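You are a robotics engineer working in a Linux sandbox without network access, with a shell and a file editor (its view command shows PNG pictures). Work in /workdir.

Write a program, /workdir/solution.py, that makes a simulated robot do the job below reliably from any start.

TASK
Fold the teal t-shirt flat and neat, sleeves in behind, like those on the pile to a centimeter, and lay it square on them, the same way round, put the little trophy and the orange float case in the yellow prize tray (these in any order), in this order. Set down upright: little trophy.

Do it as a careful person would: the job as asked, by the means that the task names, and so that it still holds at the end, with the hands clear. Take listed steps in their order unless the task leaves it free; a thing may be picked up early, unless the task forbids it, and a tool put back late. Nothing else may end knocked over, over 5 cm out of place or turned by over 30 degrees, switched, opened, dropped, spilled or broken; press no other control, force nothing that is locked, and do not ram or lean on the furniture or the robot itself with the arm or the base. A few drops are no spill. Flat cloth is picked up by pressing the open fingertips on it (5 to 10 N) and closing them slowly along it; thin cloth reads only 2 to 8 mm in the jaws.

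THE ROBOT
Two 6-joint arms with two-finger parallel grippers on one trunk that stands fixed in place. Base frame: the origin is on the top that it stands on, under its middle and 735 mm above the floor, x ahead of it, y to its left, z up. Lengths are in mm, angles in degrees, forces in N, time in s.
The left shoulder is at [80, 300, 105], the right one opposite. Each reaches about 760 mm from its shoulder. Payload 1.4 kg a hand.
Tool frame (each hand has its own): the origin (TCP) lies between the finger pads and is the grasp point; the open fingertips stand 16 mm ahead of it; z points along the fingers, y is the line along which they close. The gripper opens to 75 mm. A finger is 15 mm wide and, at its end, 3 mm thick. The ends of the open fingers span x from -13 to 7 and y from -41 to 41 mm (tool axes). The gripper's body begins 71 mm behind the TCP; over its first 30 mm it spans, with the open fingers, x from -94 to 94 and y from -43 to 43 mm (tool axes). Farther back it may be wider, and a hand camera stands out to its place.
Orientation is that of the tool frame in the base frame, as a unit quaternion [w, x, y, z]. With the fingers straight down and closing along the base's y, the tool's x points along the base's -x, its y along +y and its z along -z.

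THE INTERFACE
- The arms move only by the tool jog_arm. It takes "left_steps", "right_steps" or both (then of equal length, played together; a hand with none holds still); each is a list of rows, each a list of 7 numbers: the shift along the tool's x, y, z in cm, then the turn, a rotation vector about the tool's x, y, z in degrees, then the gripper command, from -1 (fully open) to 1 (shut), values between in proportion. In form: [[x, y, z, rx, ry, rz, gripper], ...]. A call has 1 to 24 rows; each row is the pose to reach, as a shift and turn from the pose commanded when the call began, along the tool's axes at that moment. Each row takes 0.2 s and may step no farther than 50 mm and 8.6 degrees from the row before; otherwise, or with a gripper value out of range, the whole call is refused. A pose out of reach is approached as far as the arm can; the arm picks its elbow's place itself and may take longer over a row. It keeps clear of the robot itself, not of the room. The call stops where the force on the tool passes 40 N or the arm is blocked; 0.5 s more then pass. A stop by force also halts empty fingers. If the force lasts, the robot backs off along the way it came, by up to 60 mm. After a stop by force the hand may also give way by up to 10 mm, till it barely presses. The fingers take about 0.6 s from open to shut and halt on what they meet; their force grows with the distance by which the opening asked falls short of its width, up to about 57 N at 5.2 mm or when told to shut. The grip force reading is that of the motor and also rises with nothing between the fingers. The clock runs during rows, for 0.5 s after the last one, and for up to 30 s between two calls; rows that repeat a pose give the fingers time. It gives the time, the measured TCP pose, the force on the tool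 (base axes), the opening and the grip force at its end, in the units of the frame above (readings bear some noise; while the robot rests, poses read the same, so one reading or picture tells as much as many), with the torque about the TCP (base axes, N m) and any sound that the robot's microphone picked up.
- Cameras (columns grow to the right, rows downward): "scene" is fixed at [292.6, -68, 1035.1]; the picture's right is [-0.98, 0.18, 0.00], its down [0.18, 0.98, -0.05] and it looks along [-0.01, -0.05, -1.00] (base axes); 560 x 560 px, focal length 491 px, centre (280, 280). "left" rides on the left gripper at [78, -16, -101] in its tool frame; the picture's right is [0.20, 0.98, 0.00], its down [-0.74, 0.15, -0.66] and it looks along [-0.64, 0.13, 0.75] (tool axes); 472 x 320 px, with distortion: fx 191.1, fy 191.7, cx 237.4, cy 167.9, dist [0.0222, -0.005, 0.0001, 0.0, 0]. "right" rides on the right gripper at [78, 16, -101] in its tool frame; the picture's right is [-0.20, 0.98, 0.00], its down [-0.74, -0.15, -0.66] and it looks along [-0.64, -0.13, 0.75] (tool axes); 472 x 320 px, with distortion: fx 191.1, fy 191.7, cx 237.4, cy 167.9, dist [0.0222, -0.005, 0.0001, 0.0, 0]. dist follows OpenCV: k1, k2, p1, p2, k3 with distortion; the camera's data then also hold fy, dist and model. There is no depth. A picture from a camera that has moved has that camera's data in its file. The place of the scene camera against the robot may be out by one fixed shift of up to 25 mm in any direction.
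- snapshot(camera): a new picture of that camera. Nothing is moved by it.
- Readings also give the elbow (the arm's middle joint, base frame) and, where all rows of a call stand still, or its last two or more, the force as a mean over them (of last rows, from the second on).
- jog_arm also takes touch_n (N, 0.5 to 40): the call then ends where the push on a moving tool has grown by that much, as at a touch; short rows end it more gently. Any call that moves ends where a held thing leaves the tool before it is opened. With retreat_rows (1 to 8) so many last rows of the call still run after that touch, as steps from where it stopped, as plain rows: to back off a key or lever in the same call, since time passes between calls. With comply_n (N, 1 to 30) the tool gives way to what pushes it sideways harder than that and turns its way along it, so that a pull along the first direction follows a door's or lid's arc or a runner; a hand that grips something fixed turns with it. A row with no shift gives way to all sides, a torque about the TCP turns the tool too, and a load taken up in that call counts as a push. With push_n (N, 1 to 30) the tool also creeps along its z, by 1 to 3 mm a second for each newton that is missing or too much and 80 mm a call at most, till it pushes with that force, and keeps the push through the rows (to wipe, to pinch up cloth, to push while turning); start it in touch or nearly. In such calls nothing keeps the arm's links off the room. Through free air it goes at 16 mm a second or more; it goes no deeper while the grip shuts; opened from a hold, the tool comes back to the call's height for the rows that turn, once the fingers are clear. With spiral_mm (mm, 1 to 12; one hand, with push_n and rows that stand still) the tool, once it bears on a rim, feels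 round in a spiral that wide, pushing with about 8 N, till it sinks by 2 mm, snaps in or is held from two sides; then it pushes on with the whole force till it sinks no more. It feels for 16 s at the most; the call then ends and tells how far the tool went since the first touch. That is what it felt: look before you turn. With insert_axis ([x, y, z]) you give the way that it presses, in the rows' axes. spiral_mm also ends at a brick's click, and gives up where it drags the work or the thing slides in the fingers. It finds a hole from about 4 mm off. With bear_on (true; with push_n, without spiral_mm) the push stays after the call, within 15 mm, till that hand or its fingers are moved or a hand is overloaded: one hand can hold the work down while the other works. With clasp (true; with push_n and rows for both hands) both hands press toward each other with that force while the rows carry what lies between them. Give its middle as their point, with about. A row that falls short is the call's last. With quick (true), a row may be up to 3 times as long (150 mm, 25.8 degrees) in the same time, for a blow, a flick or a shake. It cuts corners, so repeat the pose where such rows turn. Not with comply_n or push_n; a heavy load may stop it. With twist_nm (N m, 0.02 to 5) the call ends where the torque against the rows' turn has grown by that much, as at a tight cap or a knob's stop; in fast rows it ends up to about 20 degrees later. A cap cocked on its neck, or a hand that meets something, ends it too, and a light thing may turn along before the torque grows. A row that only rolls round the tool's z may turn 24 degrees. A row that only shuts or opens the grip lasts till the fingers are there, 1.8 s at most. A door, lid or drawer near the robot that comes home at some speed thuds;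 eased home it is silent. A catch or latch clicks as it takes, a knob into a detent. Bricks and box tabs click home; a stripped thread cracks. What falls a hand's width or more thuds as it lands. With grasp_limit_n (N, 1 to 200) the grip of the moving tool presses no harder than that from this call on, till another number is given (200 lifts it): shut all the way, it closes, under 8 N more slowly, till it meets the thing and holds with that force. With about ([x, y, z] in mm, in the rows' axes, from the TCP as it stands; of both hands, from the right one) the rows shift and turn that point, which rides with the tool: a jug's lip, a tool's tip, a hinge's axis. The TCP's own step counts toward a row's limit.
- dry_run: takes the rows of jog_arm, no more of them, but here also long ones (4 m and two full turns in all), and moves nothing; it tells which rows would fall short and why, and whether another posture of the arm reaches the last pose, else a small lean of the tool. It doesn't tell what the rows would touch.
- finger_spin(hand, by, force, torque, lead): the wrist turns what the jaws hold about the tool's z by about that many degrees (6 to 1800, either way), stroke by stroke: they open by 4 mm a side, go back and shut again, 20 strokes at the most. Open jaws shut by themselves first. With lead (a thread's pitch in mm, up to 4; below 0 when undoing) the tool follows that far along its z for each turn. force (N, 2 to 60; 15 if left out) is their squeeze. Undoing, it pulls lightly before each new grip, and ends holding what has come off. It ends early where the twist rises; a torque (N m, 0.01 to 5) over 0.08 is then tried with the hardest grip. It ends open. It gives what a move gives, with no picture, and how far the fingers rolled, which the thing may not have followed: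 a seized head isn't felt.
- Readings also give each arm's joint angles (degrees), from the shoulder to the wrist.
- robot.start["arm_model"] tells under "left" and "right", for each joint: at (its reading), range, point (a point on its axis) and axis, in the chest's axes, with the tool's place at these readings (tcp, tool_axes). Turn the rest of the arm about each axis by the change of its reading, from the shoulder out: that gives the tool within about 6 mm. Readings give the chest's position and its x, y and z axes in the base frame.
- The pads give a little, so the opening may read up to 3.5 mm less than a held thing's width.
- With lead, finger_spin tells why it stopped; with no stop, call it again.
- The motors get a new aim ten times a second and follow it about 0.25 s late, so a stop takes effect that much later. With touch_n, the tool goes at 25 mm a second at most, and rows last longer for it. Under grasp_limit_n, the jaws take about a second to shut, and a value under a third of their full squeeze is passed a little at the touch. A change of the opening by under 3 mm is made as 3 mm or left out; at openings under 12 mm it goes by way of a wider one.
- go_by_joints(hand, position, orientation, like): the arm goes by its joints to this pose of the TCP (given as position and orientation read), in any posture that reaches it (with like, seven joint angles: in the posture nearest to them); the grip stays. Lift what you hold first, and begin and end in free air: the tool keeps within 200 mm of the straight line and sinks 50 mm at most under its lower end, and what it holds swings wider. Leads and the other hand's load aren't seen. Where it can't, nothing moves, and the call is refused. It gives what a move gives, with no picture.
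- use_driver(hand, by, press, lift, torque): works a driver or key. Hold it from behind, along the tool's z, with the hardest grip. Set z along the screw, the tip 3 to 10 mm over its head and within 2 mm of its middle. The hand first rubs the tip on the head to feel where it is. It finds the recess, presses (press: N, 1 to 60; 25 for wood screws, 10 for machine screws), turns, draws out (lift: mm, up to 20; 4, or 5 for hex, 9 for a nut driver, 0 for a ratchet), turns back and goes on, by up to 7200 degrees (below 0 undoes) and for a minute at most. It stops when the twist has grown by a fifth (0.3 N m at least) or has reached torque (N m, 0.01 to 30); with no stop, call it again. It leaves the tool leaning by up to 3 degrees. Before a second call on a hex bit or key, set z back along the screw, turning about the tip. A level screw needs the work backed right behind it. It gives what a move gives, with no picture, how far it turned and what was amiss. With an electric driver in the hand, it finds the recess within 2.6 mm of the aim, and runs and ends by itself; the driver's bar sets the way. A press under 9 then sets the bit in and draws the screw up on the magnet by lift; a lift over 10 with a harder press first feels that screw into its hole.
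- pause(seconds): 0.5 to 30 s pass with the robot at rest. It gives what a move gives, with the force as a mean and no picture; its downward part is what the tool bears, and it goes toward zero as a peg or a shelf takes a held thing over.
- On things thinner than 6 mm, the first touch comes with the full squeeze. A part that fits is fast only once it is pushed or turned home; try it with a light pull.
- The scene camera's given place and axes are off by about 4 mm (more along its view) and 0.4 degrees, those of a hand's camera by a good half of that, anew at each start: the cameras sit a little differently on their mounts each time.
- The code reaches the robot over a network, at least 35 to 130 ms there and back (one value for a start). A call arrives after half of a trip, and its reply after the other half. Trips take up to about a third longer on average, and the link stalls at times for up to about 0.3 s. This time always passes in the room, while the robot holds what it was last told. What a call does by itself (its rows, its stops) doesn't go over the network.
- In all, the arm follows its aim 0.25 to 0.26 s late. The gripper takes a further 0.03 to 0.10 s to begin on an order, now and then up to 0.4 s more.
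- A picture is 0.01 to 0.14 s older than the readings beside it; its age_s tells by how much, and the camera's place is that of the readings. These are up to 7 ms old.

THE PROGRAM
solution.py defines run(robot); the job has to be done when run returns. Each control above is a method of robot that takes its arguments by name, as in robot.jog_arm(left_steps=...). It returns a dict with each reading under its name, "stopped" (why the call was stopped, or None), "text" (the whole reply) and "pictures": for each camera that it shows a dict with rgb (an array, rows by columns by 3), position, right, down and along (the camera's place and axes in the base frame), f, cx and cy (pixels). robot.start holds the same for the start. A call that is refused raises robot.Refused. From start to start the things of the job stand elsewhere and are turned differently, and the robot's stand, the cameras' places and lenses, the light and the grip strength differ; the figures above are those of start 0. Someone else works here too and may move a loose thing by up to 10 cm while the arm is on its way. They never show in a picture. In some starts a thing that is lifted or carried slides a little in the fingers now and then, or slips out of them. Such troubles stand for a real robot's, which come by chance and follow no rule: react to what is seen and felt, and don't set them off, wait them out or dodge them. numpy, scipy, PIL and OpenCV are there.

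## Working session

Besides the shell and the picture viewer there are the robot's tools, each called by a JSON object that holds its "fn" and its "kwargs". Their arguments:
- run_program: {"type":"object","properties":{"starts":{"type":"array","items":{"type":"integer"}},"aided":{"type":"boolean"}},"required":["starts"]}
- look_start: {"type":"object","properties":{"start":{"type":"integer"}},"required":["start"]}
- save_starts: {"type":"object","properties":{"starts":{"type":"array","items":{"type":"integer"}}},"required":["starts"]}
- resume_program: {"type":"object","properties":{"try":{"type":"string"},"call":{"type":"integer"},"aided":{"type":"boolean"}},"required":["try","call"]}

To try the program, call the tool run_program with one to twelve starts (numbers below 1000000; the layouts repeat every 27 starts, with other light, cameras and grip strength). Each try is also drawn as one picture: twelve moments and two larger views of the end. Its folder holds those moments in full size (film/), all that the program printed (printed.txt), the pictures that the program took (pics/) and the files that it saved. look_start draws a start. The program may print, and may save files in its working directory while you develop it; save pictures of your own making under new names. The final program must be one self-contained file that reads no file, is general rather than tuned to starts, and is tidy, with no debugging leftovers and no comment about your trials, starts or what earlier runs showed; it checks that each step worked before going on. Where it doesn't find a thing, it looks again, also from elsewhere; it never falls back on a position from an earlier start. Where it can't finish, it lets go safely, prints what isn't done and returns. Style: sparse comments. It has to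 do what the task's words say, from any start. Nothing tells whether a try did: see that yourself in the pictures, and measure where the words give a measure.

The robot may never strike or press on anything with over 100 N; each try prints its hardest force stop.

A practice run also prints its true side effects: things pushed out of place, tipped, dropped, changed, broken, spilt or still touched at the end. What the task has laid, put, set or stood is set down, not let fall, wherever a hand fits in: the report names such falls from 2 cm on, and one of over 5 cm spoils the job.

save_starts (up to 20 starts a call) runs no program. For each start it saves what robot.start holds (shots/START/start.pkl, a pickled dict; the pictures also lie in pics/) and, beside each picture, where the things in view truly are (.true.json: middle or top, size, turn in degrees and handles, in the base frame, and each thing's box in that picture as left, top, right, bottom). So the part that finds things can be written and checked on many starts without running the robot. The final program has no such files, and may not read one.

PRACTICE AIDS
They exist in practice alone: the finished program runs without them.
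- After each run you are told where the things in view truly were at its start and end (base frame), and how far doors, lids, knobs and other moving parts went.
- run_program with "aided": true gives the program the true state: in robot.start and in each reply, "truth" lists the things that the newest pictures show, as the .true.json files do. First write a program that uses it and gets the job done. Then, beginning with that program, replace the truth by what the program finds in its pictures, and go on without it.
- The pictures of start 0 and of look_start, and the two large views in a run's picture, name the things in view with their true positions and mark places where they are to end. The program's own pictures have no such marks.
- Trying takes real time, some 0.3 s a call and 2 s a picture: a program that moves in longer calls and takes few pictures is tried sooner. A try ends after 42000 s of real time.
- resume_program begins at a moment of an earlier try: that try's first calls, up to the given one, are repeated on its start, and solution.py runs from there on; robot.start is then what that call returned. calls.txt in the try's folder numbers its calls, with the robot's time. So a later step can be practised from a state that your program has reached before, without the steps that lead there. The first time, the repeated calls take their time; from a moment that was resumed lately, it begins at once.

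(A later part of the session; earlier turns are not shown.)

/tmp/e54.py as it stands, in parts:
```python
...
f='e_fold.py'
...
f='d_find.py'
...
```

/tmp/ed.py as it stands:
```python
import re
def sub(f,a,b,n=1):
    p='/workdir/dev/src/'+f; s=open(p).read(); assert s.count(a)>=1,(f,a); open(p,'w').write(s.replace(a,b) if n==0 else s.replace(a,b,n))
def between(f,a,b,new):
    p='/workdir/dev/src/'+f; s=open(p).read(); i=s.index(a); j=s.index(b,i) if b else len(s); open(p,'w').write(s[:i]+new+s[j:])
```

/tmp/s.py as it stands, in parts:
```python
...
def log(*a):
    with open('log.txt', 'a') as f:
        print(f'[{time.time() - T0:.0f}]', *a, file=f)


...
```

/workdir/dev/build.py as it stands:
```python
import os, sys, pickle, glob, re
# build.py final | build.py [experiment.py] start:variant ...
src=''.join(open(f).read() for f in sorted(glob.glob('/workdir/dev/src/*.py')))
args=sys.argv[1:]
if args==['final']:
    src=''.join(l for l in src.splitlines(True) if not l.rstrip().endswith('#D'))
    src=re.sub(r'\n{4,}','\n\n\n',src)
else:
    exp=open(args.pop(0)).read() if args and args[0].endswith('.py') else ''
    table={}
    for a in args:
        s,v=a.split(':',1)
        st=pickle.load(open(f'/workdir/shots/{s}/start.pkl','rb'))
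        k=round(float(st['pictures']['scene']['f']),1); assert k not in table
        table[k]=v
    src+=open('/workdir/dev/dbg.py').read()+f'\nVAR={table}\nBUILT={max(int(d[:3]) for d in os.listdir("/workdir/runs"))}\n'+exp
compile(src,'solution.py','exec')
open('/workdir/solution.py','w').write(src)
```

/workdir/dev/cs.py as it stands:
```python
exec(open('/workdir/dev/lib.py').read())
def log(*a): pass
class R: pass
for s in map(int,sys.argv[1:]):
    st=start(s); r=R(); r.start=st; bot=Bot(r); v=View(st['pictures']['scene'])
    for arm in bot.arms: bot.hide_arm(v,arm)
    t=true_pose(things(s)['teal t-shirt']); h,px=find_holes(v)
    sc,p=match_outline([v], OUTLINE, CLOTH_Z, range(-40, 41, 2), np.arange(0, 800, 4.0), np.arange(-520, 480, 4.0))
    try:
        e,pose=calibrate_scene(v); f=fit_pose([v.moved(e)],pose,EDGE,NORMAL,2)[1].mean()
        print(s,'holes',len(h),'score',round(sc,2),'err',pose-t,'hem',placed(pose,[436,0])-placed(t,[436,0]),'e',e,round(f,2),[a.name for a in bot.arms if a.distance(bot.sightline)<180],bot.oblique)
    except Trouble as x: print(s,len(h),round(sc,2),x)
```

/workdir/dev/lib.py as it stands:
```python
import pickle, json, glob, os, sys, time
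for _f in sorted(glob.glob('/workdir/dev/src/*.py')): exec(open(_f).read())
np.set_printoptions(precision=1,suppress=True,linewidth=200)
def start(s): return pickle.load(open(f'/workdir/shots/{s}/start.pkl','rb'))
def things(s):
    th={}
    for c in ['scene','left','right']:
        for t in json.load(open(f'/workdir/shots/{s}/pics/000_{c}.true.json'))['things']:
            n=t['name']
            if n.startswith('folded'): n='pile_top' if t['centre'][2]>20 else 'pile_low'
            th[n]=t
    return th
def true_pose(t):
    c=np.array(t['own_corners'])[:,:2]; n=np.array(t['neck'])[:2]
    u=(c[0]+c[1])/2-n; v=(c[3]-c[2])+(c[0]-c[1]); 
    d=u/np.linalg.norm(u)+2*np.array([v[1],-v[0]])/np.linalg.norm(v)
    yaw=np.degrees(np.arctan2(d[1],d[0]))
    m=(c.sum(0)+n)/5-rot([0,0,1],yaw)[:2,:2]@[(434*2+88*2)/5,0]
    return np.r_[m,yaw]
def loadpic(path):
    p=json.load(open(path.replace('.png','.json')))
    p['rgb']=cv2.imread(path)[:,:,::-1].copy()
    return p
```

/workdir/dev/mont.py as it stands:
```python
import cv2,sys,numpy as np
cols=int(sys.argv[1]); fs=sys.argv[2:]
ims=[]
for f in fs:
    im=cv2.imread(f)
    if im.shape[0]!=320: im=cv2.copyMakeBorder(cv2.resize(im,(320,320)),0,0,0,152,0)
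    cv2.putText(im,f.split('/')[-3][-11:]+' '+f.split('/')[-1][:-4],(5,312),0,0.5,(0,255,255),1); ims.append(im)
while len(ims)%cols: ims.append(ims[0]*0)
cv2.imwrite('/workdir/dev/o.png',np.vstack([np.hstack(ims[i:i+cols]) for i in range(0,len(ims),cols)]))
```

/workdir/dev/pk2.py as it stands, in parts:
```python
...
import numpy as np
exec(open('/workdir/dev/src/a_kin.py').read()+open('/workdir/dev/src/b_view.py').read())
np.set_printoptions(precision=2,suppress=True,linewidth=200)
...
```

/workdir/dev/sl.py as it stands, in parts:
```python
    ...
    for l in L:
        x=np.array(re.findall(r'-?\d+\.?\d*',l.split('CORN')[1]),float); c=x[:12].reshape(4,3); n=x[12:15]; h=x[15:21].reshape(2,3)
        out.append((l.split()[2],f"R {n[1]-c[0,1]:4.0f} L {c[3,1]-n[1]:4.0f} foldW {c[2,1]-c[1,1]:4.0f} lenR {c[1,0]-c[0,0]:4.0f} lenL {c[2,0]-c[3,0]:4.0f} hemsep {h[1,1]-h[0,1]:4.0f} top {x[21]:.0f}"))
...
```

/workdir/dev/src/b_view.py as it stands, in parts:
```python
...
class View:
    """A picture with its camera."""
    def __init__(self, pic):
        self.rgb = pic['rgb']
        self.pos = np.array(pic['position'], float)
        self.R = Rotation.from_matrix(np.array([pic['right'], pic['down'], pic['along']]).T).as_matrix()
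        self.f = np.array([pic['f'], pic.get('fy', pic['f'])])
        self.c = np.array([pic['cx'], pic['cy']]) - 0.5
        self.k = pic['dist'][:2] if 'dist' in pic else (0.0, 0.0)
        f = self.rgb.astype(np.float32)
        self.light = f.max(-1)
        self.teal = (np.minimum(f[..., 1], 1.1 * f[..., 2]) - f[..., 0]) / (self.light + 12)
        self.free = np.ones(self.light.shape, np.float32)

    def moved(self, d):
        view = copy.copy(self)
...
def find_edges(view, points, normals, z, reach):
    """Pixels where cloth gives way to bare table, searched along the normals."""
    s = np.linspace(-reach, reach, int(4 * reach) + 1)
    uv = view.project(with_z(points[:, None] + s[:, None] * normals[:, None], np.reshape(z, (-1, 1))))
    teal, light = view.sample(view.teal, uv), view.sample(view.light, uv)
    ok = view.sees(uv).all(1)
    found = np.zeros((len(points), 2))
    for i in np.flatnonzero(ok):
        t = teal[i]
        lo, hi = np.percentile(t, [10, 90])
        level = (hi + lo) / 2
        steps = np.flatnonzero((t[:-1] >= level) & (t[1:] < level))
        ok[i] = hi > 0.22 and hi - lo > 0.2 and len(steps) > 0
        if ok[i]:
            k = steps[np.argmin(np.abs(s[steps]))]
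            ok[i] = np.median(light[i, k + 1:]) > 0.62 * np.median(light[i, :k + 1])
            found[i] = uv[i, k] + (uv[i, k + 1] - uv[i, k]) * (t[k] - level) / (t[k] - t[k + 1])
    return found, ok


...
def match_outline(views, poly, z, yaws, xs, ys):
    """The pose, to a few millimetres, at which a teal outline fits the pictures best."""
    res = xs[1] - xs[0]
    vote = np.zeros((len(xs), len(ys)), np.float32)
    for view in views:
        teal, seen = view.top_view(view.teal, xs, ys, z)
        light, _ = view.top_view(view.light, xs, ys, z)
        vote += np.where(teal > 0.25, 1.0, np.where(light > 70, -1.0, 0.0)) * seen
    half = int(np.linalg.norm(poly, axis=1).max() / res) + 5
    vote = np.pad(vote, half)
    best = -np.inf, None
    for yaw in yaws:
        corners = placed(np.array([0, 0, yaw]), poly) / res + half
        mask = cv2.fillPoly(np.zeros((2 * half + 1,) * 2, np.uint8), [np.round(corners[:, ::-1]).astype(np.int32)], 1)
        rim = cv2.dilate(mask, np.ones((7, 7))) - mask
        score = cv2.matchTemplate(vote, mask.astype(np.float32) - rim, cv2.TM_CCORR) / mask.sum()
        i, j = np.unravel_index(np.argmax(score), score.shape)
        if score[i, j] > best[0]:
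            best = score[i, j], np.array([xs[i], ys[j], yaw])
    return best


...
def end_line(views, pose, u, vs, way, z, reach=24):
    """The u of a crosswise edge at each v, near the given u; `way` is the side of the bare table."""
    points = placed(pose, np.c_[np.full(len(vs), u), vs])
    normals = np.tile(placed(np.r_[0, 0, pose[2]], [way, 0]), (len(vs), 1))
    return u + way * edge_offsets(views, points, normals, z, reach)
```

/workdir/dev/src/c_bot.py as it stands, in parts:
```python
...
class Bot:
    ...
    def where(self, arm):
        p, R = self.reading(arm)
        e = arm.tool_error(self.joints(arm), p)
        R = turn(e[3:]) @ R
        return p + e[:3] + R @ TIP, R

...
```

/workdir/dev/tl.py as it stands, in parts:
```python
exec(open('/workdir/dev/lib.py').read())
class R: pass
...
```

```bash
cd /workdir; python3 - <<'E'
exec(open('/tmp/ed.py').read())
sub('b_view.py','''        self.teal = (np.minimum(f[..., 1], 1.1 * f[..., 2]) - f[..., 0]) / (self.light + 12)
''','''        teal = (np.minimum(f[..., 1], 1.1 * f[..., 2]) - f[..., 0]) / (self.light + 12)
        # What is about grey shows the camera's colour cast.
        self.teal = teal - np.float32(np.median(np.append(teal[(self.light > 90) & (np.abs(teal) < 0.17)], 0)))
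''')
sub('b_view.py','ok[i] = hi > 0.22 and hi - lo > 0.2 and','ok[i] = hi > 0.2 and hi - lo > 0.19 and')
sub('b_view.py','np.where(teal > 0.25, 1.0','np.where(teal > 0.21, 1.0')
E
python3 dev/tl.py | cut -c1-100 | sed -n '1,5p;15,30p'; python3 dev/cs.py 259 205 286 212 13 230 298 200 | cut -c1-120;  grep -n 'teal' dev/*.py | grep -v 't-shirt' | cut -c1-120 | head; python3 dev/mont.py 4 runs/056_start111/pics/{143_scene,155_left,166_scene,206_scene,208_left,210_left,229_left,231_left}.png
```

```text
205 [0.27 0.28] 0.01 [113. 152. 147.] [183.5 180.  171.5] -0.53
367 [0.27 0.29] 0.0 [108. 168. 172.] [193. 201. 196.] -0.66
637 [0.28 0.29] 0.01 [ 76. 124. 130.] [140.  150.5 144.5] -0.57
240 [0.31 0.32] 0.02 [ 87. 139. 141.] [153.  160.5 153.5] -0.61
286 [0.3  0.32] 0.01 [ 85. 121. 120.] [146.5 140.  130. ] -0.52
[0.37 0.4  0.44] [-0.01  0.01  0.02  0.04  0.07]
244 [0.23 0.24] 0.0 [116. 158. 157.] [177. 179. 167.] left
271 [0.23 0.24] -0.0 [115.5 162.  162. ] [173.  177.5 168. ] left
43 [0.22 0.24] -0.0 [111. 168. 174.] [171.  184.5 179.5] left
230 [0.24 0.25] -0.01 [151.5 196.  189. ] [225. 215. 198.] left
232 [0.23 0.25] -0.0 [113. 159. 165.] [177. 181. 175.] left
259 [0.23 0.25] -0.0 [ 97. 142. 149.] [156.  160.  155.5] left
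216 [0.27 0.33 0.38] [-0.02 -0.01 -0.    0.04]

223 [0.44 0.45] 0.07 [ 81. 135. 133.] [169.  166.5 153. ] -0.97
224 [0.44 0.45] 0.07 [104. 161. 156.] [202. 191. 172.] -0.96
211 [0.45 0.46] 0.06 [ 76. 129. 124.] [162. 158. 142.] -0.98
279 [0.45 0.46] 0.06 [ 66. 111. 109.] [140.5 136.  125. ] -0.98
284 [0.43 0.44] 0.06 [ 95. 146. 144.] [192.5 181.5 168. ] -0.95
290 [0.43 0.44] 0.06 [ 80. 134. 133.] [166.  163.5 152. ] -0.97
245 [0.34 0.37] 0.08 [101. 147. 142.] [151.5 150.5 141. ] right
259 holes 4 score 0.57 err [ 0.5  1.6 -0.4] hem [ 0.5 -1.1] e [  4.6  -0.3 -13.5   0.2  -0.1  -0.1] 0.63 ['right'] True
205 holes 6 score 0.71 err [ 0.4  0.4 -0.2] hem [ 0.4 -0.9] e [ 5.1 -8.3 -7.9  0.3  0.3 -0.1] 0.46 ['right'] True
286 holes 5 score 0.99 err [ 0.9 -0.5 -0. ] hem [ 0.9 -0.7] e [-3.8  5.5 -5.5 -0.2 -0.   0.1] 0.76 [] True
212 holes 7 score 0.71 err [ 0.8  1.3 -0.4] hem [ 0.8 -1.7] e [-0.9  4.7 -8.2  0.1 -0.1 -0.1] 0.54 ['right'] True
13 holes 4 score 1.12 err [1.1 0.2 0. ] hem [1.1 0.3] e [-11.4  -3.5  -9.1  -0.2  -0.3   0.1] 1.0 [] False
230 holes 8 score 1.12 err [ 0.8 -0.2  0. ] hem [ 0.8 -0.1] e [-7.   3.  -8.1 -0.1 -0.4 -0. ] 1.0 [] False
298 holes 8 score 1.09 err [ 0.2 -0.1 -0. ] hem [ 0.2 -0.3] e [-4.5 -4.9 -0.7 -0.  -0.5 -0.3] 0.99 [] False
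200 holes 8 score 1.08 err [-0.1  1.4 -0. ] hem [-0.1  1. ] e [-13.3   4.9  -7.2  -0.5  -0.   -0.1] 0.88 [] False
dev/fake.py:1:# runs solution.py against a kinematic stand-in (pictures are rendered teal outlines) to catch plain bugs
dev/final_056.py:199:        self.teal = (np.minimum(f[..., 1], 1.1 * f[..., 2]) - f[..., 0]) / (self.light + 12)
dev/final_056.py:272:    teal, light = view.sample(view.teal, uv), view.sample(view.light, uv)
dev/final_056.py:276:        t = teal[i]
dev/final_056.py:312:    """The pose, to a few millimetres, at which a teal outline fits the pictures best."""
dev/final_056.py:316:        teal, seen = view.top_view(view.teal, xs, ys, z)
dev/final_056.py:318:        vote += np.where(teal > 0.25, 1.0, np.where(light > 70, -1.0, 0.0)) * seen
dev/tl.py:13:        return (np.percentile(v.sample(v.teal,uv),[10,50]).round(2),np.median(v.sample(v.teal,ob)).round(2)
dev/tmpl.py:7:def tealness(rgb):
dev/tmpl.py:20:cv2.imwrite('dev/o2.png',np.hstack([im,cv2.cvtColor(np.clip(tealness(im[:,:,::-1])*300+60,0,255).astype(n
```

View /workdir/dev/o.png

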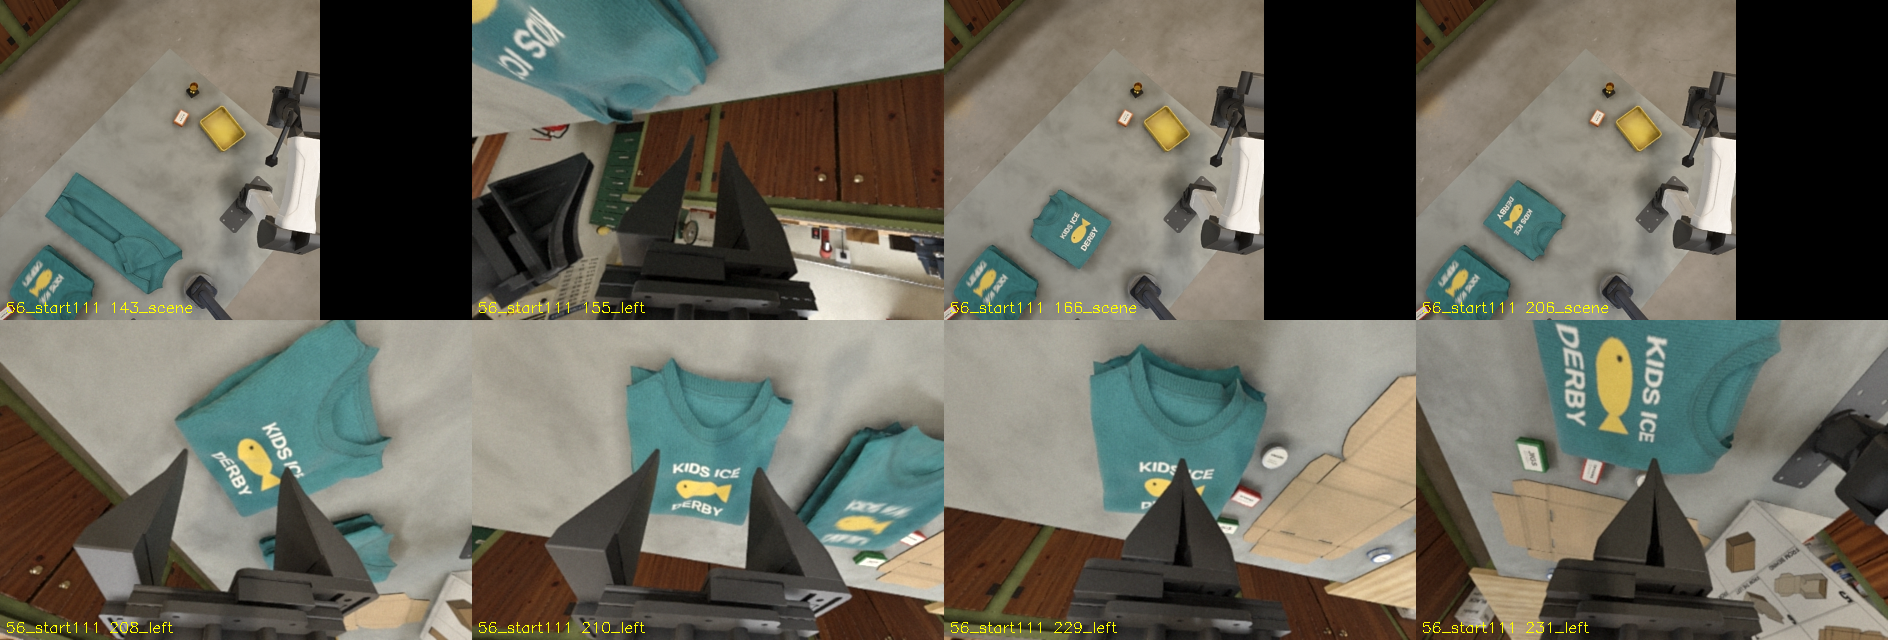

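```bash
cd /workdir; python3 - <<'E'
exec(open('/tmp/ed.py').read())
sub('b_view.py','hi > 0.2 and hi - lo > 0.19','hi > 0.18 and hi - lo > 0.17')
sub('b_view.py','teal > 0.21','teal > 0.19')
E
sed -n '80,140p' dev/dbg.py | grep -A14 'def state'; for f in runs/05[245]_*/log.txt; do echo "$(echo $f | cut -d/ -f2 | sed 's/_start/:/') $(grep -h -E '\] corners ' $f | cut -d' ' -f2- | tr -s ' ' | cut -c1-95) | $(grep -h -E 'STATE half |state half |\] half hem' $f | tail -1| tr -s ' '| cut -c1-120) | $(grep -h 'CORN size' $f | cut -d' ' -f4-)"; done | head -40; grep -h -E 'half' runs/055_start54/log.txt | cut -c1-250
```

```text
def state(tag, frame):
    a = LAST.get('all', {})
    if 'teal t-shirtFalse' in a:
        t = a['teal t-shirtFalse']
        log('STATE', tag, 'centre', local(frame, t['centre']), 'neck', local(frame, t['neck']), 'top', t['top_z'], 'corners', local(frame, np.array(t['own_corners'])).ravel(),
            'pile', *[np.r_[local(frame, a[k]['centre']), a[k]['yaw'] - 90 - frame[2]] for k in ('folded teal t-shirtTrue', 'folded teal t-shirtFalse') if k in a])


def corners_log(bot, tag, pile, arm=None):
    keep(bot.scene(), 'S_' + tag)
    if FAKE: return
    if 'teal t-shirtFalse' not in LAST.get('all', {}): return
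    t = LAST['all']['teal t-shirtFalse']
    c = np.array(t['corners']); l = local(pile, c); o = np.argsort(bearing_all(l - l.mean(0)))
    log('CORN', tag, *np.round(np.c_[l, c[:, 2]][o]).astype(int), 'neck', np.round(np.r_[local(pile, t['neck']), t['neck'][2]]), 'hem', np.round(np.c_[local(pile, np.array(t['own_corners'][:2])), np.array(t['own_corners'])[:2, 2]]).ravel(), 'top', t['top_z'], 'pile', local(pile, true_pile()), round(true_pile()[2] - pile[2]))
052:0 corners [18.2 87.2] [ 13.9 -85.6] grips [36.7 66. ] [ 33.2 -63.1] middle -1.6460484184068092 | [3457] STATE half centre [372.8 -1. ] neck [488.1 8.6] top 39.0 corners [454.6 26.6 451.3 -17.3 407.2 48. 381.6 -40.3] p | [227.2 187.8]
052:11 corners [14.2 97.3] [ 11.5 -80.6] grips [34.4 76.4] [ 31.4 -56.6] middle 2.3810646045799815 | [3404] STATE half centre [363.7 -2.5] neck [482.7 -5.6] top 33.0 corners [433.9 21. 438.8 -20.3 363.4 32.6 409.9 -38.9]  | [231.1 186.6]
052:12 corners [14.6 85.7] [ 15.1 -82.7] grips [34.7 64.3] [ 36.6 -59.6] middle 8.56951771309299 | [3567] STATE half centre [373.6 2.7] neck [493.6 0.6] top 43.0 corners [452.7 16. 454.2 -44.1 403.1 56.4 427.1 -46.8] pi | [227.1 176.8]
052:14 corners [14.3 89.4] [ 16. -80.7] grips [34.4 68.1] [ 34.8 -58.4] middle -0.9821434918390404 | [3504] STATE half centre [374.5 0.5] neck [493.5 -4.7] top 37.0 corners [451.4 22. 454.7 -26.9 393.1 54.6 419.8 -45.2] p | [227.5 182.9]
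052:16 corners [ 8.8 93. ] [ 9.2 -83.2] grips [28.9 70.7] [ 28.7 -58.5] middle -0.7021586991682902 | [3214] STATE half centre [363.3 0.9] neck [475.3 -4.1] top 37.0 corners [443.3 21.6 445.1 -5.7 357.4 26.4 400. -30.1] pi | [223.  181.1]
052:19 corners [18.9 95.4] [ 16.2 -76.4] grips [39. 73.6] [ 35.5 -52. ] middle 16.933500431488376 | [3366] STATE half centre [369.5 17.9] neck [488.6 21. ] top 35.0 corners [447.2 40.2 439.8 15.7 410.3 80.8 353.2 21.8] p | [229.7 182.7]
052:20 corners [21.6 90.1] [ 16.2 -79.4] grips [40.9 68.7] [ 35.5 -56.1] middle -2.3881652022484996 | [3480] STATE half centre [376.4 -1.4] neck [499.4 2.8] top 49.0 corners [447.3 10.3 446.5 -7.7 423.9 56.1 405.9 -49.1] p | [233.4 178.4]
052:22 corners [13.3 85.8] [ 14.6 -96.6] grips [34. 63.] [ 34.6 -74.8] middle -9.199999079260955 | [3523] STATE half centre [367.3 -10.7] neck [481.7 -11.9] top 37.0 corners [449.9 15. 450.2 -27.2 366.3 0.4 409.5 -43.6] | [223.4 188.6]
052:24 corners [12.7 86.9] [ 12. -90.] grips [34.5 63.6] [ 32.6 -68.2] middle -0.4643556509739921 | [3412] STATE half centre [374. 1.2] neck [491.1 2. ] top 33.0 corners [451.2 5.4 446.4 -16.4 375.9 27.1 422.2 -50.6] pil | [227.7 184.3]
052:6 corners [14. 89.5] [ 14.7 -84. ] grips [33.9 67. ] [ 34.1 -62.9] middle -0.06231517092391847 | [3524] STATE half centre [367.2 -2.2] neck [487. -10.] top 38.0 corners [436.3 11.3 440.6 -14. 357.6 3.5 406.6 -42.8] pi | [231.8 183.2]
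052:7 corners [15.3 89.2] [ 14. -82.9] grips [34.4 65.8] [ 32.8 -60.3] middle -2.233071598920497 | [3476] STATE half centre [368.5 -5.7] neck [488.7 -9. ] top 38.0 corners [434.6 15.7 448.1 -25.6 372.1 24.1 402.9 -37.7] | [232.8 182.6]
052:9 corners [24.4 94.6] [ 15.2 -81.1] grips [44.3 71.5] [ 35. -58.6] middle -8.017140435641604 | [3330] STATE half centre [373.2 -8.8] neck [490. 0.4] top 43.0 corners [457.7 11.5 448.4 -14.7 413.2 28.3 355.8 -32.3] p | [228.6 182. ]
054:28 corners [12.6 88.8] [ 12.3 -81.6] grips [32.7 67.9] [ 31. -59.9] middle -1.4745147071388676 | [1908] STATE half centre [364.6 0.6] neck [483.6 -3.8] top 33.0 corners [440.5 19. 441.1 -19.2 401.7 57.6 397.5 -36.4] p | [230.7 180.7]
054:29 corners [16.1 87.7] [ 14.8 -85.6] grips [36.7 65. ] [ 34. -62.] middle 1.399508289428048 | [2175] STATE half centre [375.5 1.3] neck [489.5 1.5] top 35.0 corners [454.9 16.3 453.2 -11.6 372.1 24.4 409.5 -37.6] p | [226.6 179. ]
054:30 corners [ 9.8 87.6] [ 8.3 -82.5] grips [28.9 65.7] [ 28.5 -60.2] middle -9.266308161270345 | [2031] STATE half centre [369.2 -8.1] neck [484.9 -16.8] top 34.0 corners [451.8 35.2 450.3 -25.8 366.4 13.1 403.3 -59.2 | [230.1 179.9]
054:31 corners [18.7 93. ] [ 15.2 -86.6] grips [38.3 69.8] [ 34. -65.8] middle -2.6762371075512923 | [2801] STATE half centre [373.1 -0.5] neck [485.2 1.3] top 37.0 corners [451.2 6.6 446.8 -29.3 412.7 47. 364.8 -30.5] pi | [224.  187.2]
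054:32 corners [11.7 89.8] [ 10.7 -83. ] grips [32.1 67.8] [ 30.5 -61.2] middle 1.5207296393196232 | [1992] STATE half centre [361.2 -1.4] neck [482.7 -3.3] top 31.0 corners [438.2 22.5 436.4 -13.5 383.4 55.6 399.8 -44.8] | [234.6 181.8]
054:35 corners [10.6 90. ] [ 11.1 -81.3] grips [31. 67.9] [ 30.5 -60.4] middle -1.2580218931288205 | [2082] STATE half centre [364.9 -1.1] neck [482.1 -4.8] top 33.0 corners [442.6 22.2 444.6 -18.2 397. 59. 392.9 -32.1] p | [229.9 178.8]
054:36 corners [19.7 95.2] [ 15.2 -87.4] grips [39.5 72.2] [ 35.5 -66. ] middle -5.8553025547031305 | [2923] STATE half centre [376.5 -6. ] neck [485.6 -2.4] top 44.0 corners [468.4 12.3 456.5 -2.7 410.3 36.8 333.8 1.6] pi | [217.1 184. ]
054:37 corners [11.4 94.1] [ 9.9 -77.4] grips [30.4 70.5] [ 29.4 -53.7] middle -1.9664472428813973 | [1941] STATE half centre [364.9 -3.6] neck [483.3 -16.2] top 36.0 corners [440.8 24.8 444.6 -22.8 347.4 13. 399.8 -29.8] | [230.9 181.3]
054:39 corners [17. 93.2] [ 13.4 -81. ] grips [37.7 70.1] [ 33.4 -59.1] middle 5.7647522016790544 | [2159] STATE half centre [367.3 0.6] neck [487.8 0.1] top 35.0 corners [441.2 27.7 441.4 -12.5 391. 48.5 415.6 -40.2] pi | [231.2 189.7]
054:40 corners [12.8 90.1] [ 12.6 -79.8] grips [31.2 66.4] [ 32. -56.5] middle -2.4473084138312613 | [2044] STATE half centre [367. -4.2] neck [482.3 -20.6] top 35.0 corners [442.1 18.3 440.4 -18.6 384.3 47. 398.5 -36.7]  | [226.9 181.7]
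054:42 corners [ 8.4 88.5] [ 9.5 -84.6] grips [27.1 67. ] [ 30.1 -63.7] middle 9.261722124637096 | [2265] STATE half centre [361.1 6.3] neck [468.1 2.2] top 36.0 corners [438.2 20.5 429.1 10.6 368.5 44.2 404.7 -38.1] pi | [231.9 181.3]
054:44 corners [ 24. 104.6] [ 12. -75.3] grips [43.3 83.6] [ 31.9 -51. ] middle -11.51939458016178 | [2823] STATE half centre [377.5 -10.8] neck [486.1 0.5] top 47.0 corners [474.6 8.8 465.6 -8.7 410.1 32.1 350.3 -24.4] p | [224.7 186.1]
055:54 corners [17.3 83.1] [ 14.9 -85.6] grips [37.8 61.6] [ 34.7 -61.1] middle 0.24722306679453965 | [2588] STATE half centre [366.8 -0.5] neck [485.9 7.5] top 35.0 corners [442. 22.9 437.6 -24.1 407.2 49.2 368.5 -35.5] p | [232.4 187.3]
055:56 corners [13. 86.1] [ 13.9 -91.2] grips [33.5 64. ] [ 33.4 -68.8] middle -1.8504977137387235 | [2415] STATE half centre [367.9 -2.2] neck [486.1 0.8] top 35.0 corners [442.9 20.6 444. -23.5 379.6 14.3 414.1 -45.2] p | [229.7 189.3]
055:58 corners [22. 90.9] [ 17.2 -81.9] grips [41.1 67.5] [ 35.8 -57.2] middle -6.253027783832536 | [2287] STATE half centre [368.6 -3. ] neck [486.5 0.8] top 44.0 corners [452.3 8.7 447.2 -19.5 401.1 43.1 349.1 -19.6] p | [230.2 184.3]
055:63 corners [13.6 86. ] [ 12.2 -86.5] grips [33.2 63.6] [ 32.9 -64. ] middle -1.9515351620810124 | [2298] STATE half centre [362.9 0.1] neck [480.9 0.5] top 35.0 corners [436.8 5.6 434.2 -14.5 412.9 51.1 361.5 -30. ] pi | [230.6 181.7]
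055:65  |  | 
055:66 corners [11.1 87.7] [ 10.9 -79.5] grips [31.6 66.5] [ 29.8 -58.3] middle -3.50425805301112 | [2380] STATE half centre [362.1 -3.8] neck [484.3 -8.5] top 37.0 corners [438.4 21.8 438.6 -30.5 395.1 57.9 401.3 -48.5] | [230.4 187. ]
055:71  |  | 
055:73 corners [20.3 84.2] [ 15.6 -85.9] grips [40.8 62.7] [ 35.2 -61.7] middle 0.9570354981264302 | [2287] STATE half centre [378.7 8.2] neck [490.5 19.9] top 34.0 corners [466.6 12.3 455.3 -15. 419.5 58.2 364.3 -15.2] p | [227.3 183. ]
055:74 corners [13.4 87.9] [ 12.4 -87.1] grips [33.1 65.6] [ 32.7 -62.5] middle -0.1542182698425918 | [2558] STATE half centre [367.4 3.4] neck [482.7 3.7] top 36.0 corners [444. 12. 445.1 -17. 409. 52.5 380.9 -29.7] pile  | [229.5 181.7]
055:75 corners [15.3 91.9] [ 11.7 -89.2] grips [35.9 69.3] [ 31.1 -66.2] middle 1.351214966598726 | [2262] STATE half centre [361.7 1.8] neck [483.7 4.7] top 46.0 corners [441.9 28.4 441.3 -16.7 406.1 52.3 349.9 -3.5] pi | [228.  188.9]
055:76 corners [12.4 89.7] [ 16.4 -88.5] grips [31.4 65.9] [ 36.7 -64.4] middle -2.8578333905659363 | [2252] STATE half centre [369.2 -3.5] neck [482.1 -10.9] top 40.0 corners [451.1 25. 459.7 -22.3 360.8 15.7 407.7 -54.7] | [225.7 185.1]
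055:80 corners [13.2 80.5] [ 11.4 -86.5] grips [33.7 57.6] [ 29.4 -66.2] middle 0.0022832576000633154 | [2177] STATE half centre [362.2 1.2] neck [481. 12.7] top 35.0 corners [443.8 22.9 439.7 -19.2 403.2 50.1 344.6 -18.2] p | [230.9 182.6]
[2534] pic v/16_S_halfheld
[2534] halfheld {'centre': [453.0, -44.0, 14.0], 'top_z': 41.0, 'own_corners': [[527.0, -20.0, 12.0], [526.0, -68.0, 11.0], [493.0, 5.0, 19.0], [456.0, -80.0, 16.0]], 'lies_open': 0.27, 'neck': [573.0, -36.0, 8.0]}
[2534] STATE halfheld centre [367.8  -0.5] neck [487.9   6.5] top 41.0 corners [442.   22.9 440.6 -25.1 408.2  48.2 370.5 -36.5] pile [332.8 474.8   6.5] [332.8 467.8   3.5]
[2588] pic v/17_S_half
[2588] half {'centre': [452.0, -44.0, 14.0], 'top_z': 35.0, 'own_corners': [[527.0, -20.0, 13.0], [523.0, -67.0, 9.0], [492.0, 6.0, 19.0], [454.0, -79.0, 16.0]], 'lies_open': 0.29, 'neck': [571.0, -35.0, 2.0]}
[2588] STATE half centre [366.8  -0.5] neck [485.9   7.5] top 35.0 corners [442.   22.9 437.6 -24.1 407.2  49.2 368.5 -35.5] pile [332.8 474.8   6.5] [332.8 467.8   3.5]
```

```bash
cd /workdir; cat > dev/hl.py <<'E'
exec(open('/workdir/dev/lib.py').read())
import re
def load(p):
    d=pickle.load(open(p.replace('.png','.pkl'),'rb')); pic=dict(rgb=cv2.imread(p)[:,:,::-1].copy(),position=d['pos'],right=d['R'][:,0],down=d['R'][:,1],along=d['R'][:,2],f=d['f'][0],fy=d['f'][1],cx=d['c'][0]+.5,cy=d['c'][1]+.5,dist=list(d['k']))
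    v=View(pic); v.free=d['free'].astype(np.float32); return v
num=lambda s:np.array([float(x) for x in re.findall(r'-?\d+\.?\d*',s)])
rows=[]
for d in sorted(sum((glob.glob(f'/workdir/runs/{r}_*') for r in sys.argv[1:]),[])):
    L=open(d+'/log.txt').read().split('\n'); ps=glob.glob(d+'/v/*S_halfheld.png')
    if not ps or not any('CORN size' in l for l in L): continue
    k=[i for i,l in enumerate(L) if '] corners ' in l][0]; pose=num([l for l in L[:k] if '] track ' in l][-1].split('track')[1])[:3]
    c=num(L[k].split('corners')[1]); sh=(c[0]+c[2])/2; mid=c[8]; T=488+2*(sh-9)
    v=load(ps[0]); f=end_line([v],pose,258,mid+np.arange(-70,71,4.),-1,(6,14),30)
    size=num([l for l in L if 'CORN size' in l][0].split('size')[1]); st=num([l for l in L if 'STATE half ' in l][0].split('half')[1])
    fu=np.nanpercentile(f,25) if np.isfinite(f).sum()>4 else np.nan
    rows.append((T-fu,size[0])); print(d[-11:],np.isfinite(f).sum(),'T',round(T),'fold',round(fu,1),'T-fold',round(T-fu,1),'len',size[0],'neck-T',round(st[2]-T),'hem',round((st[5]+st[7])/2))
r=np.array(rows); r=r[np.isfinite(r[:,0])]; print(np.corrcoef(r.T)[0,1],np.polyfit(*r.T,1),r.mean(0),r.std(0))
E
python3 dev/hl.py 052 054 055
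```

```text
/052_start0 36 T 502 fold 273.3 T-fold 228.8 len 227.2 neck-T -14 hem 453
052_start11 36 T 496 fold 259.9 T-fold 235.8 len 231.1 neck-T -13 hem 436
052_start12 36 T 500 fold 272.3 T-fold 227.4 len 227.1 neck-T -6 hem 453
052_start14 36 T 500 fold 276.9 T-fold 223.4 len 227.5 neck-T -7 hem 453
052_start16 36 T 488 fold 264.1 T-fold 223.9 len 223.0 neck-T -13 hem 444
052_start19 36 T 505 fold 266.7 T-fold 238.4 len 229.7 neck-T -16 hem 444
052_start20 36 T 508 fold 273.9 T-fold 233.9 len 233.4 neck-T -8 hem 447
052_start22 36 T 498 fold 268.7 T-fold 229.2 len 223.4 neck-T -16 hem 450
052_start24 36 T 495 fold 270.8 T-fold 223.9 len 227.7 neck-T -4 hem 449
/052_start6 36 T 499 fold 264.2 T-fold 234.5 len 231.8 neck-T -12 hem 438
/052_start7 36 T 499 fold 266.3 T-fold 233.0 len 232.8 neck-T -11 hem 441
/052_start9 36 T 510 fold 278.6 T-fold 231.0 len 228.6 neck-T -20 hem 453
054_start28 35 T 495 fold 261.5 T-fold 233.4 len 230.7 neck-T -11 hem 441
054_start29 36 T 501 fold 272.3 T-fold 228.6 len 226.6 neck-T -11 hem 454
054_start30 36 T 488 fold 266.9 T-fold 221.2 len 230.1 neck-T -3 hem 451
054_start31 36 T 504 fold 273.2 T-fold 230.7 len 224.0 neck-T -19 hem 449
054_start32 36 T 492 fold 259.7 T-fold 232.7 len 234.6 neck-T -10 hem 437
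054_start35 36 T 492 fold 262.7 T-fold 229.0 len 229.9 neck-T -10 hem 444
054_start36 26 T 505 fold 275.8 T-fold 229.1 len 217.1 neck-T -19 hem 462
054_start37 36 T 491 fold 260.8 T-fold 230.5 len 230.9 neck-T -8 hem 443
054_start39 24 T 500 fold 265.8 T-fold 234.6 len 231.2 neck-T -13 hem 441
054_start40 36 T 495 fold 264.9 T-fold 230.5 len 226.9 neck-T -13 hem 441
054_start42 36 T 488 fold 260.0 T-fold 227.9 len 231.9 neck-T -20 hem 434
054_start44 0 T 506 fold nan T-fold nan len 224.7 neck-T -20 hem 470
055_start54 36 T 502 fold 264.1 T-fold 238.1 len 232.4 neck-T -16 hem 440
055_start56 36 T 497 fold 266.8 T-fold 230.1 len 229.7 neck-T -11 hem 443
055_start58 36 T 509 fold 268.7 T-fold 240.5 len 230.2 neck-T -23 hem 450
055_start63 36 T 496 fold 260.8 T-fold 235.0 len 230.6 neck-T -15 hem 436
055_start66 36 T 492 fold 262.6 T-fold 229.4 len 230.4 neck-T -8 hem 438
055_start73 25 T 506 fold 278.7 T-fold 227.2 len 227.3 neck-T -15 hem 461
055_start74 36 T 496 fold 265.3 T-fold 230.5 len 229.5 neck-T -13 hem 445
055_start75 36 T 497 fold 265.1 T-fold 231.9 len 228.0 neck-T -13 hem 442
055_start76 36 T 499 fold 269.8 T-fold 229.0 len 225.7 neck-T -17 hem 455
055_start80 36 T 495 fold 258.8 T-fold 235.8 len 230.9 neck-T -14 hem 442
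0.44136695283986827 [  0.3 148.3] [230.9 228.8] [4.4 3.4]
```

```bash
cd /workdir; python3 dev/build.py && for s in 212 240; do python3 dev/fake.py $s 2>&1 | grep -E 'FAKE|Not done|calls|Error|Traceback' | cut -c1-160; done
```

```text
[16] FAILED Traceback (most recent call last):
FAKE near 60 (108, 'l4', 'fore') [ 175. -138.   91.] [491. -39.  87.]
FAKE near 98 (106, 'fore', 'l4') [490.  49.  87.] [174. 142.  96.]
Not done, the t-shirt: it was not seen to lie square on the pile
212 calls 242 t 338
[18] FAILED Traceback (most recent call last):
FAKE near 52 (108, 'l4', 'fore') [ 174. -131.   91.] [489. -34.  87.]
FAKE near 86 (105, 'fore', 'l4') [490.  49.  87.] [173. 143.  96.]
Not done, the t-shirt: it was not seen to lie square on the pile
240 calls 206 t 295
```

{"fn": "run_program", "kwargs": {"starts": [124,205,212,637,259,240,286,272,267,253,266,556], "aided": true}}

```text
start 124: the program ran to its end; ended at 397 s after 367 calls; force stops 0; side effects: none; picture: runs/063_start124/film.png
truly, at the start (base frame, mm): teal t-shirt middle [356.0, -60.0, 2.0], its own corners (two of the hem, then the upper outer ends) [[587.0, 107.0, 2.0], [587.0, -226.0, 2.0], [241.0, -312.0, 3.0], [241.0, 192.0, 3.0]], the middle of its top edge [153.0, -60.0, 2.0], 100% lying open; little trophy middle [422.0, -282.0, 26.0], turned 106.0 degrees; derby tray top [270.0, -409.0, 4.0], turned 95.0 degrees; orange float case middle [503.0, -276.0, 11.0], turned 30.0 degrees; folded teal t-shirt middle [287.0, 323.0, 31.0], turned 89.0 degrees; folded teal t-shirt middle [289.0, 322.0, 10.0], turned 86.0 degrees; yellow prize tray middle [270.0, -409.0, 14.0], turned 95.0 degrees; spoon case middle [392.0, 507.0, 8.0], turned 82.0 degrees; sinker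 tin middle [302.0, 505.0, 8.0], turned 90.0 degrees; jig case middle [482.0, 510.0, 8.0], turned 96.0 degrees; flat box left side middle [399.0, 591.0, 2.0], turned to 0.0 degrees (shut 90.0, open 0.0); flat box left back ear middle [305.0, 591.0, 2.0], turned to 0.0 degrees (shut 90.0, open 0.0); flat box left front ear middle [495.0, 591.0, 2.0], turned to -0.0 degrees (shut 90.0, open 0.0); flat box middle [399.0, 705.0, 2.0], turned 90.0 degrees; flat box front wall middle [493.0, 705.0, 2.0], turned to -0.0 degrees (shut 90.0, open 0.0); flat box wall top middle [519.0, 705.0, 2.0], turned to -0.0 degrees (shut 90.0, open 0.0)
truly, at the end (base frame, mm): teal t-shirt middle [303.0, 312.0, 55.0], its own corners (two of the hem, then the upper outer ends) [[220.0, 295.0, 52.0], [217.0, 340.0, 51.0], [294.0, 265.0, 51.0], [262.0, 357.0, 57.0]], the middle of its top edge [190.0, 305.0, 43.0], 27% lying open; little trophy middle [248.0, -397.0, 30.0], turned 91.0 degrees; derby tray top [270.0, -409.0, 4.0], turned 95.0 degrees; orange float case middle [298.0, -404.0, 15.0], turned 5.0 degrees; yellow prize tray middle [270.0, -409.0, 14.0], turned 95.0 degrees; sinker tin middle [302.0, 505.0, 8.0], turned 90.0 degrees; folded teal t-shirt middle [287.0, 324.0, 31.0], turned 89.0 degrees; flat box left back ear middle [305.0, 591.0, 2.0], turned to 0.0 degrees (shut 90.0, open 0.0); folded teal t-shirt middle [289.0, 322.0, 10.0], turned 86.0 degrees; spoon case middle [392.0, 507.0, 8.0], turned 82.0 degrees; flat box left side middle [399.0, 591.0, 2.0], turned to 0.0 degrees (shut 90.0, open 0.0); flat box back wall middle [304.0, 705.0, 2.0], turned to -0.0 degrees (shut 90.0, open 0.0); jig case middle [482.0, 510.0, 8.0], turned 96.0 degrees; flat box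 middle [399.0, 705.0, 2.0], turned 90.0 degrees; flat box left front ear middle [495.0, 591.0, 2.0], turned to -0.0 degrees (shut 90.0, open 0.0); flat box front wall middle [493.0, 705.0, 2.0], turned to -0.0 degrees (shut 90.0, open 0.0)
truly, parts that move: flat box left side turns from 90 (shut) to 0 (open) degrees: 0 at the start, 0 to 0 on the way, 0 at the end; flat box left back ear turns from 90 (shut) to 0 (open) degrees: 0 at the start, 0 to 0 on the way, 0 at the end; flat box left front ear turns from 90 (shut) to 0 (open) degrees: -0 at the start, -0 to -0 on the way, -0 at the end; flat box front wall turns from 90 (shut) to 0 (open) degrees: -0 at the start, -0 to -0 on the way, -0 at the end; flat box wall top turns from 90 (shut) to 0 (open) degrees: -0 at the start, -0 to -0 on the way, -0 at the end; flat box left lid wing turns from 90 (shut) to 0 (open) degrees: 0 at the start, 0 to 0 on the way, 0 at the end; flat box lid flap turns from 90 (shut) to 0 (open) degrees: 0 at the start, 0 to 0 on the way, 0 at the end; flat box lid turns from 90 (shut) to 0 (open) degrees: -0 at the start, -0 to -0 on the way, -0 at the end
Not done, the prize tray: not seen standing in the tray: little trophy, orange float case

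start 205: the program ran to its end; ended at 490 s after 434 calls; force stops 0; side effects: none; picture: runs/063_start205/film.png
truly, at the start (base frame, mm): teal t-shirt middle [356.0, -60.0, 2.0], its own corners (two of the hem, then the upper outer ends) [[587.0, 107.0, 2.0], [587.0, -226.0, 2.0], [241.0, -312.0, 3.0], [241.0, 192.0, 3.0]], the middle of its top edge [153.0, -60.0, 2.0], 100% lying open; little trophy middle [422.0, -282.0, 26.0], turned 106.0 degrees; derby tray top [270.0, -409.0, 4.0], turned 95.0 degrees; orange float case middle [503.0, -276.0, 11.0], turned 30.0 degrees; folded teal t-shirt middle [287.0, 323.0, 31.0], turned 89.0 degrees; folded teal t-shirt middle [289.0, 322.0, 10.0], turned 86.0 degrees; yellow prize tray middle [270.0, -409.0, 14.0], turned 95.0 degrees; spoon case middle [392.0, 507.0, 8.0], turned 82.0 degrees; sinker tin middle [302.0, 505.0, 8.0], turned 90.0 degrees; jig case middle [482.0, 510.0, 8.0], turned 96.0 degrees; flat box left side middle [399.0, 591.0, 2.0], turned to 0.0 degrees (shut 90.0, open 0.0); flat box left front ear middle [495.0, 591.0, 2.0], turned to -0.0 degrees (shut 90.0, open 0.0); flat box middle [399.0, 705.0, 2.0], turned 90.0 degrees; flat box front wall middle [493.0, 705.0, 2.0], turned to -0.0 degrees (shut 90.0, open 0.0); flat box wall top middle [519.0, 705.0, 2.0], turned to -0.0 degrees (shut 90.0, open 0.0); flat box inner wall middle [544.0, 705.0, 2.0], turned to 0.0 degrees (shut 90.0, open 0.0)
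truly, at the end (base frame, mm): teal t-shirt middle [298.0, 313.0, 55.0], its own corners (two of the hem, then the upper outer ends) [[228.0, 299.0, 51.0], [228.0, 347.0, 56.0], [290.0, 275.0, 50.0], [251.0, 364.0, 63.0]], the middle of its top edge [193.0, 319.0, 44.0], 26% lying open; little trophy middle [422.0, -282.0, 26.0], turned 106.0 degrees; derby tray top [270.0, -409.0, 4.0], turned 95.0 degrees; orange float case middle [291.0, -404.0, 15.0], turned 7.0 degrees; yellow prize tray middle [270.0, -409.0, 14.0], turned 95.0 degrees; sinker tin middle [302.0, 505.0, 8.0], turned 90.0 degrees; folded teal t-shirt middle [287.0, 324.0, 31.0], turned 89.0 degrees; flat box left back ear middle [305.0, 591.0, 2.0], turned to 0.0 degrees (shut 90.0, open 0.0); folded teal t-shirt middle [289.0, 322.0, 10.0], turned 86.0 degrees; spoon case middle [392.0, 507.0, 8.0], turned 82.0 degrees; flat box left side middle [399.0, 591.0, 2.0], turned to 0.0 degrees (shut 90.0, open 0.0); flat box back wall middle [304.0, 705.0, 2.0], turned to -0.0 degrees (shut 90.0, open 0.0); jig case middle [482.0, 510.0, 8.0], turned 96.0 degrees; flat box middle [399.0, 705.0, 2.0], turned 90.0 degrees; flat box left front ear middle [495.0, 591.0, 2.0], turned to -0.0 degrees (shut 90.0, open 0.0); flat box front wall middle [493.0, 705.0, 2.0], turned to -0.0 degrees (shut 90.0, open 0.0)
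truly, parts that move: flat box left side turns from 90 (shut) to 0 (open) degrees: 0 at the start, 0 to 0 on the way, 0 at the end; flat box left front ear turns from 90 (shut) to 0 (open) degrees: -0 at the start, -0 to -0 on the way, -0 at the end; flat box front wall turns from 90 (shut) to 0 (open) degrees: -0 at the start, -0 to -0 on the way, -0 at the end; flat box wall top turns from 90 (shut) to 0 (open) degrees: -0 at the start, -0 to -0 on the way, -0 at the end; flat box inner wall turns from 90 (shut) to 0 (open) degrees: 0 at the start, 0 to 0 on the way, 0 at the end; flat box left lid wing turns from 90 (shut) to 0 (open) degrees: 0 at the start, 0 to 0 on the way, 0 at the end; flat box left back ear turns from 90 (shut) to 0 (open) degrees: 0 at the start, 0 to 0 on the way, 0 at the end; flat box lid flap turns from 90 (shut) to 0 (open) degrees: 0 at the start, 0 to 0 on the way, 0 at the end
Not done, the prize tray: not seen standing in the tray: little trophy

start 212: the program ran to its end; ended at 511 s after 441 calls; force stops 0; side effects: none; picture: runs/063_start212/film.png
truly, at the start (base frame, mm): teal t-shirt middle [306.0, -10.0, 2.0], its own corners (two of the hem, then the upper outer ends) [[537.0, 157.0, 2.0], [537.0, -176.0, 2.0], [191.0, -262.0, 3.0], [191.0, 242.0, 3.0]], the middle of its top edge [103.0, -10.0, 2.0], 100% lying open; little trophy middle [444.0, -355.0, 26.0], turned 144.0 degrees; derby tray top [270.0, -369.0, 4.0], turned 97.0 degrees; orange float case middle [529.0, -338.0, 11.0], turned -40.0 degrees; folded teal t-shirt middle [378.0, 389.0, 31.0], turned 107.0 degrees; folded teal t-shirt middle [379.0, 382.0, 10.0], turned 104.0 degrees; yellow prize tray middle [270.0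, -369.0, 14.0], turned 97.0 degrees; spoon case middle [342.0, 557.0, 8.0], turned 82.0 degrees; jig case middle [432.0, 560.0, 8.0], turned 96.0 degrees; sinker tin middle [252.0, 555.0, 8.0], turned 90.0 degrees; flat box left side middle [349.0, 641.0, 2.0], turned to 0.0 degrees (shut 90.0, open 0.0); flat box left front ear middle [445.0, 641.0, 2.0], turned to -0.0 degrees (shut 90.0, open 0.0)
truly, at the end (base frame, mm): teal t-shirt middle [386.0, 391.0, 54.0], its own corners (two of the hem, then the upper outer ends) [[317.0, 352.0, 56.0], [311.0, 393.0, 52.0], [372.0, 339.0, 50.0], [322.0, 423.0, 58.0]], the middle of its top edge [278.0, 356.0, 45.0], 27% lying open; derby tray top [270.0, -369.0, 4.0], turned 97.0 degrees; orange float case middle [293.0, -366.0, 15.0], turned 6.0 degrees; sinker tin middle [252.0, 555.0, 8.0], turned 90.0 degrees; yellow prize tray middle [270.0, -369.0, 14.0], turned 97.0 degrees; flat box left lid wing middle [163.0, 651.0, 2.0], turned to 0.0 degrees (shut 90.0, open 0.0); spoon case middle [342.0, 557.0, 8.0], turned 82.0 degrees; flat box left back ear middle [255.0, 641.0, 2.0], turned to 0.0 degrees (shut 90.0, open 0.0); folded teal t-shirt middle [378.0, 389.0, 31.0], turned 107.0 degrees; folded teal t-shirt middle [379.0, 382.0, 10.0], turned 104.0 degrees; flat box left side middle [349.0, 641.0, 2.0], turned to 0.0 degrees (shut 90.0, open 0.0); jig case middle [432.0, 560.0, 8.0], turned 96.0 degrees; flat box lid middle [165.0, 755.0, 2.0], turned to -0.0 degrees (shut 90.0, open 0.0); flat box back wall middle [254.0, 755.0, 2.0], turned to -0.0 degrees (shut 90.0, open 0.0); flat box left front ear middle [445.0, 641.0, 2.0], turned to -0.0 degrees (shut 90.0, open 0.0); flat box middle [349.0, 755.0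, 2.0], turned 90.0 degrees
truly, parts that move: flat box left side turns from 90 (shut) to 0 (open) degrees: 0 at the start, 0 to 0 on the way, 0 at the end; flat box left front ear turns from 90 (shut) to 0 (open) degrees: -0 at the start, -0 to -0 on the way, -0 at the end; flat box back wall turns from 90 (shut) to 0 (open) degrees: -0 at the start, -0 to -0 on the way, -0 at the end; flat box front wall turns from 90 (shut) to 0 (open) degrees: -0 at the start, -0 to -0 on the way, -0 at the end; flat box left lid wing turns from 90 (shut) to 0 (open) degrees: 0 at the start, 0 to 0 on the way, 0 at the end; flat box left back ear turns from 90 (shut) to 0 (open) degrees: 0 at the start, 0 to 0 on the way, 0 at the end; flat box lid turns from 90 (shut) to 0 (open) degrees: -0 at the start, -0 to -0 on the way, -0 at the end; flat box lid flap turns from 90 (shut) to 0 (open) degrees: 0 at the start, 0 to 0 on the way, 0 at the end
Not done, the prize tray: not seen standing in the tray: little trophy

start 637: the program ran to its end; ended at 524 s after 418 calls; force stops 0; side effects: none; picture: runs/063_start637/film.png
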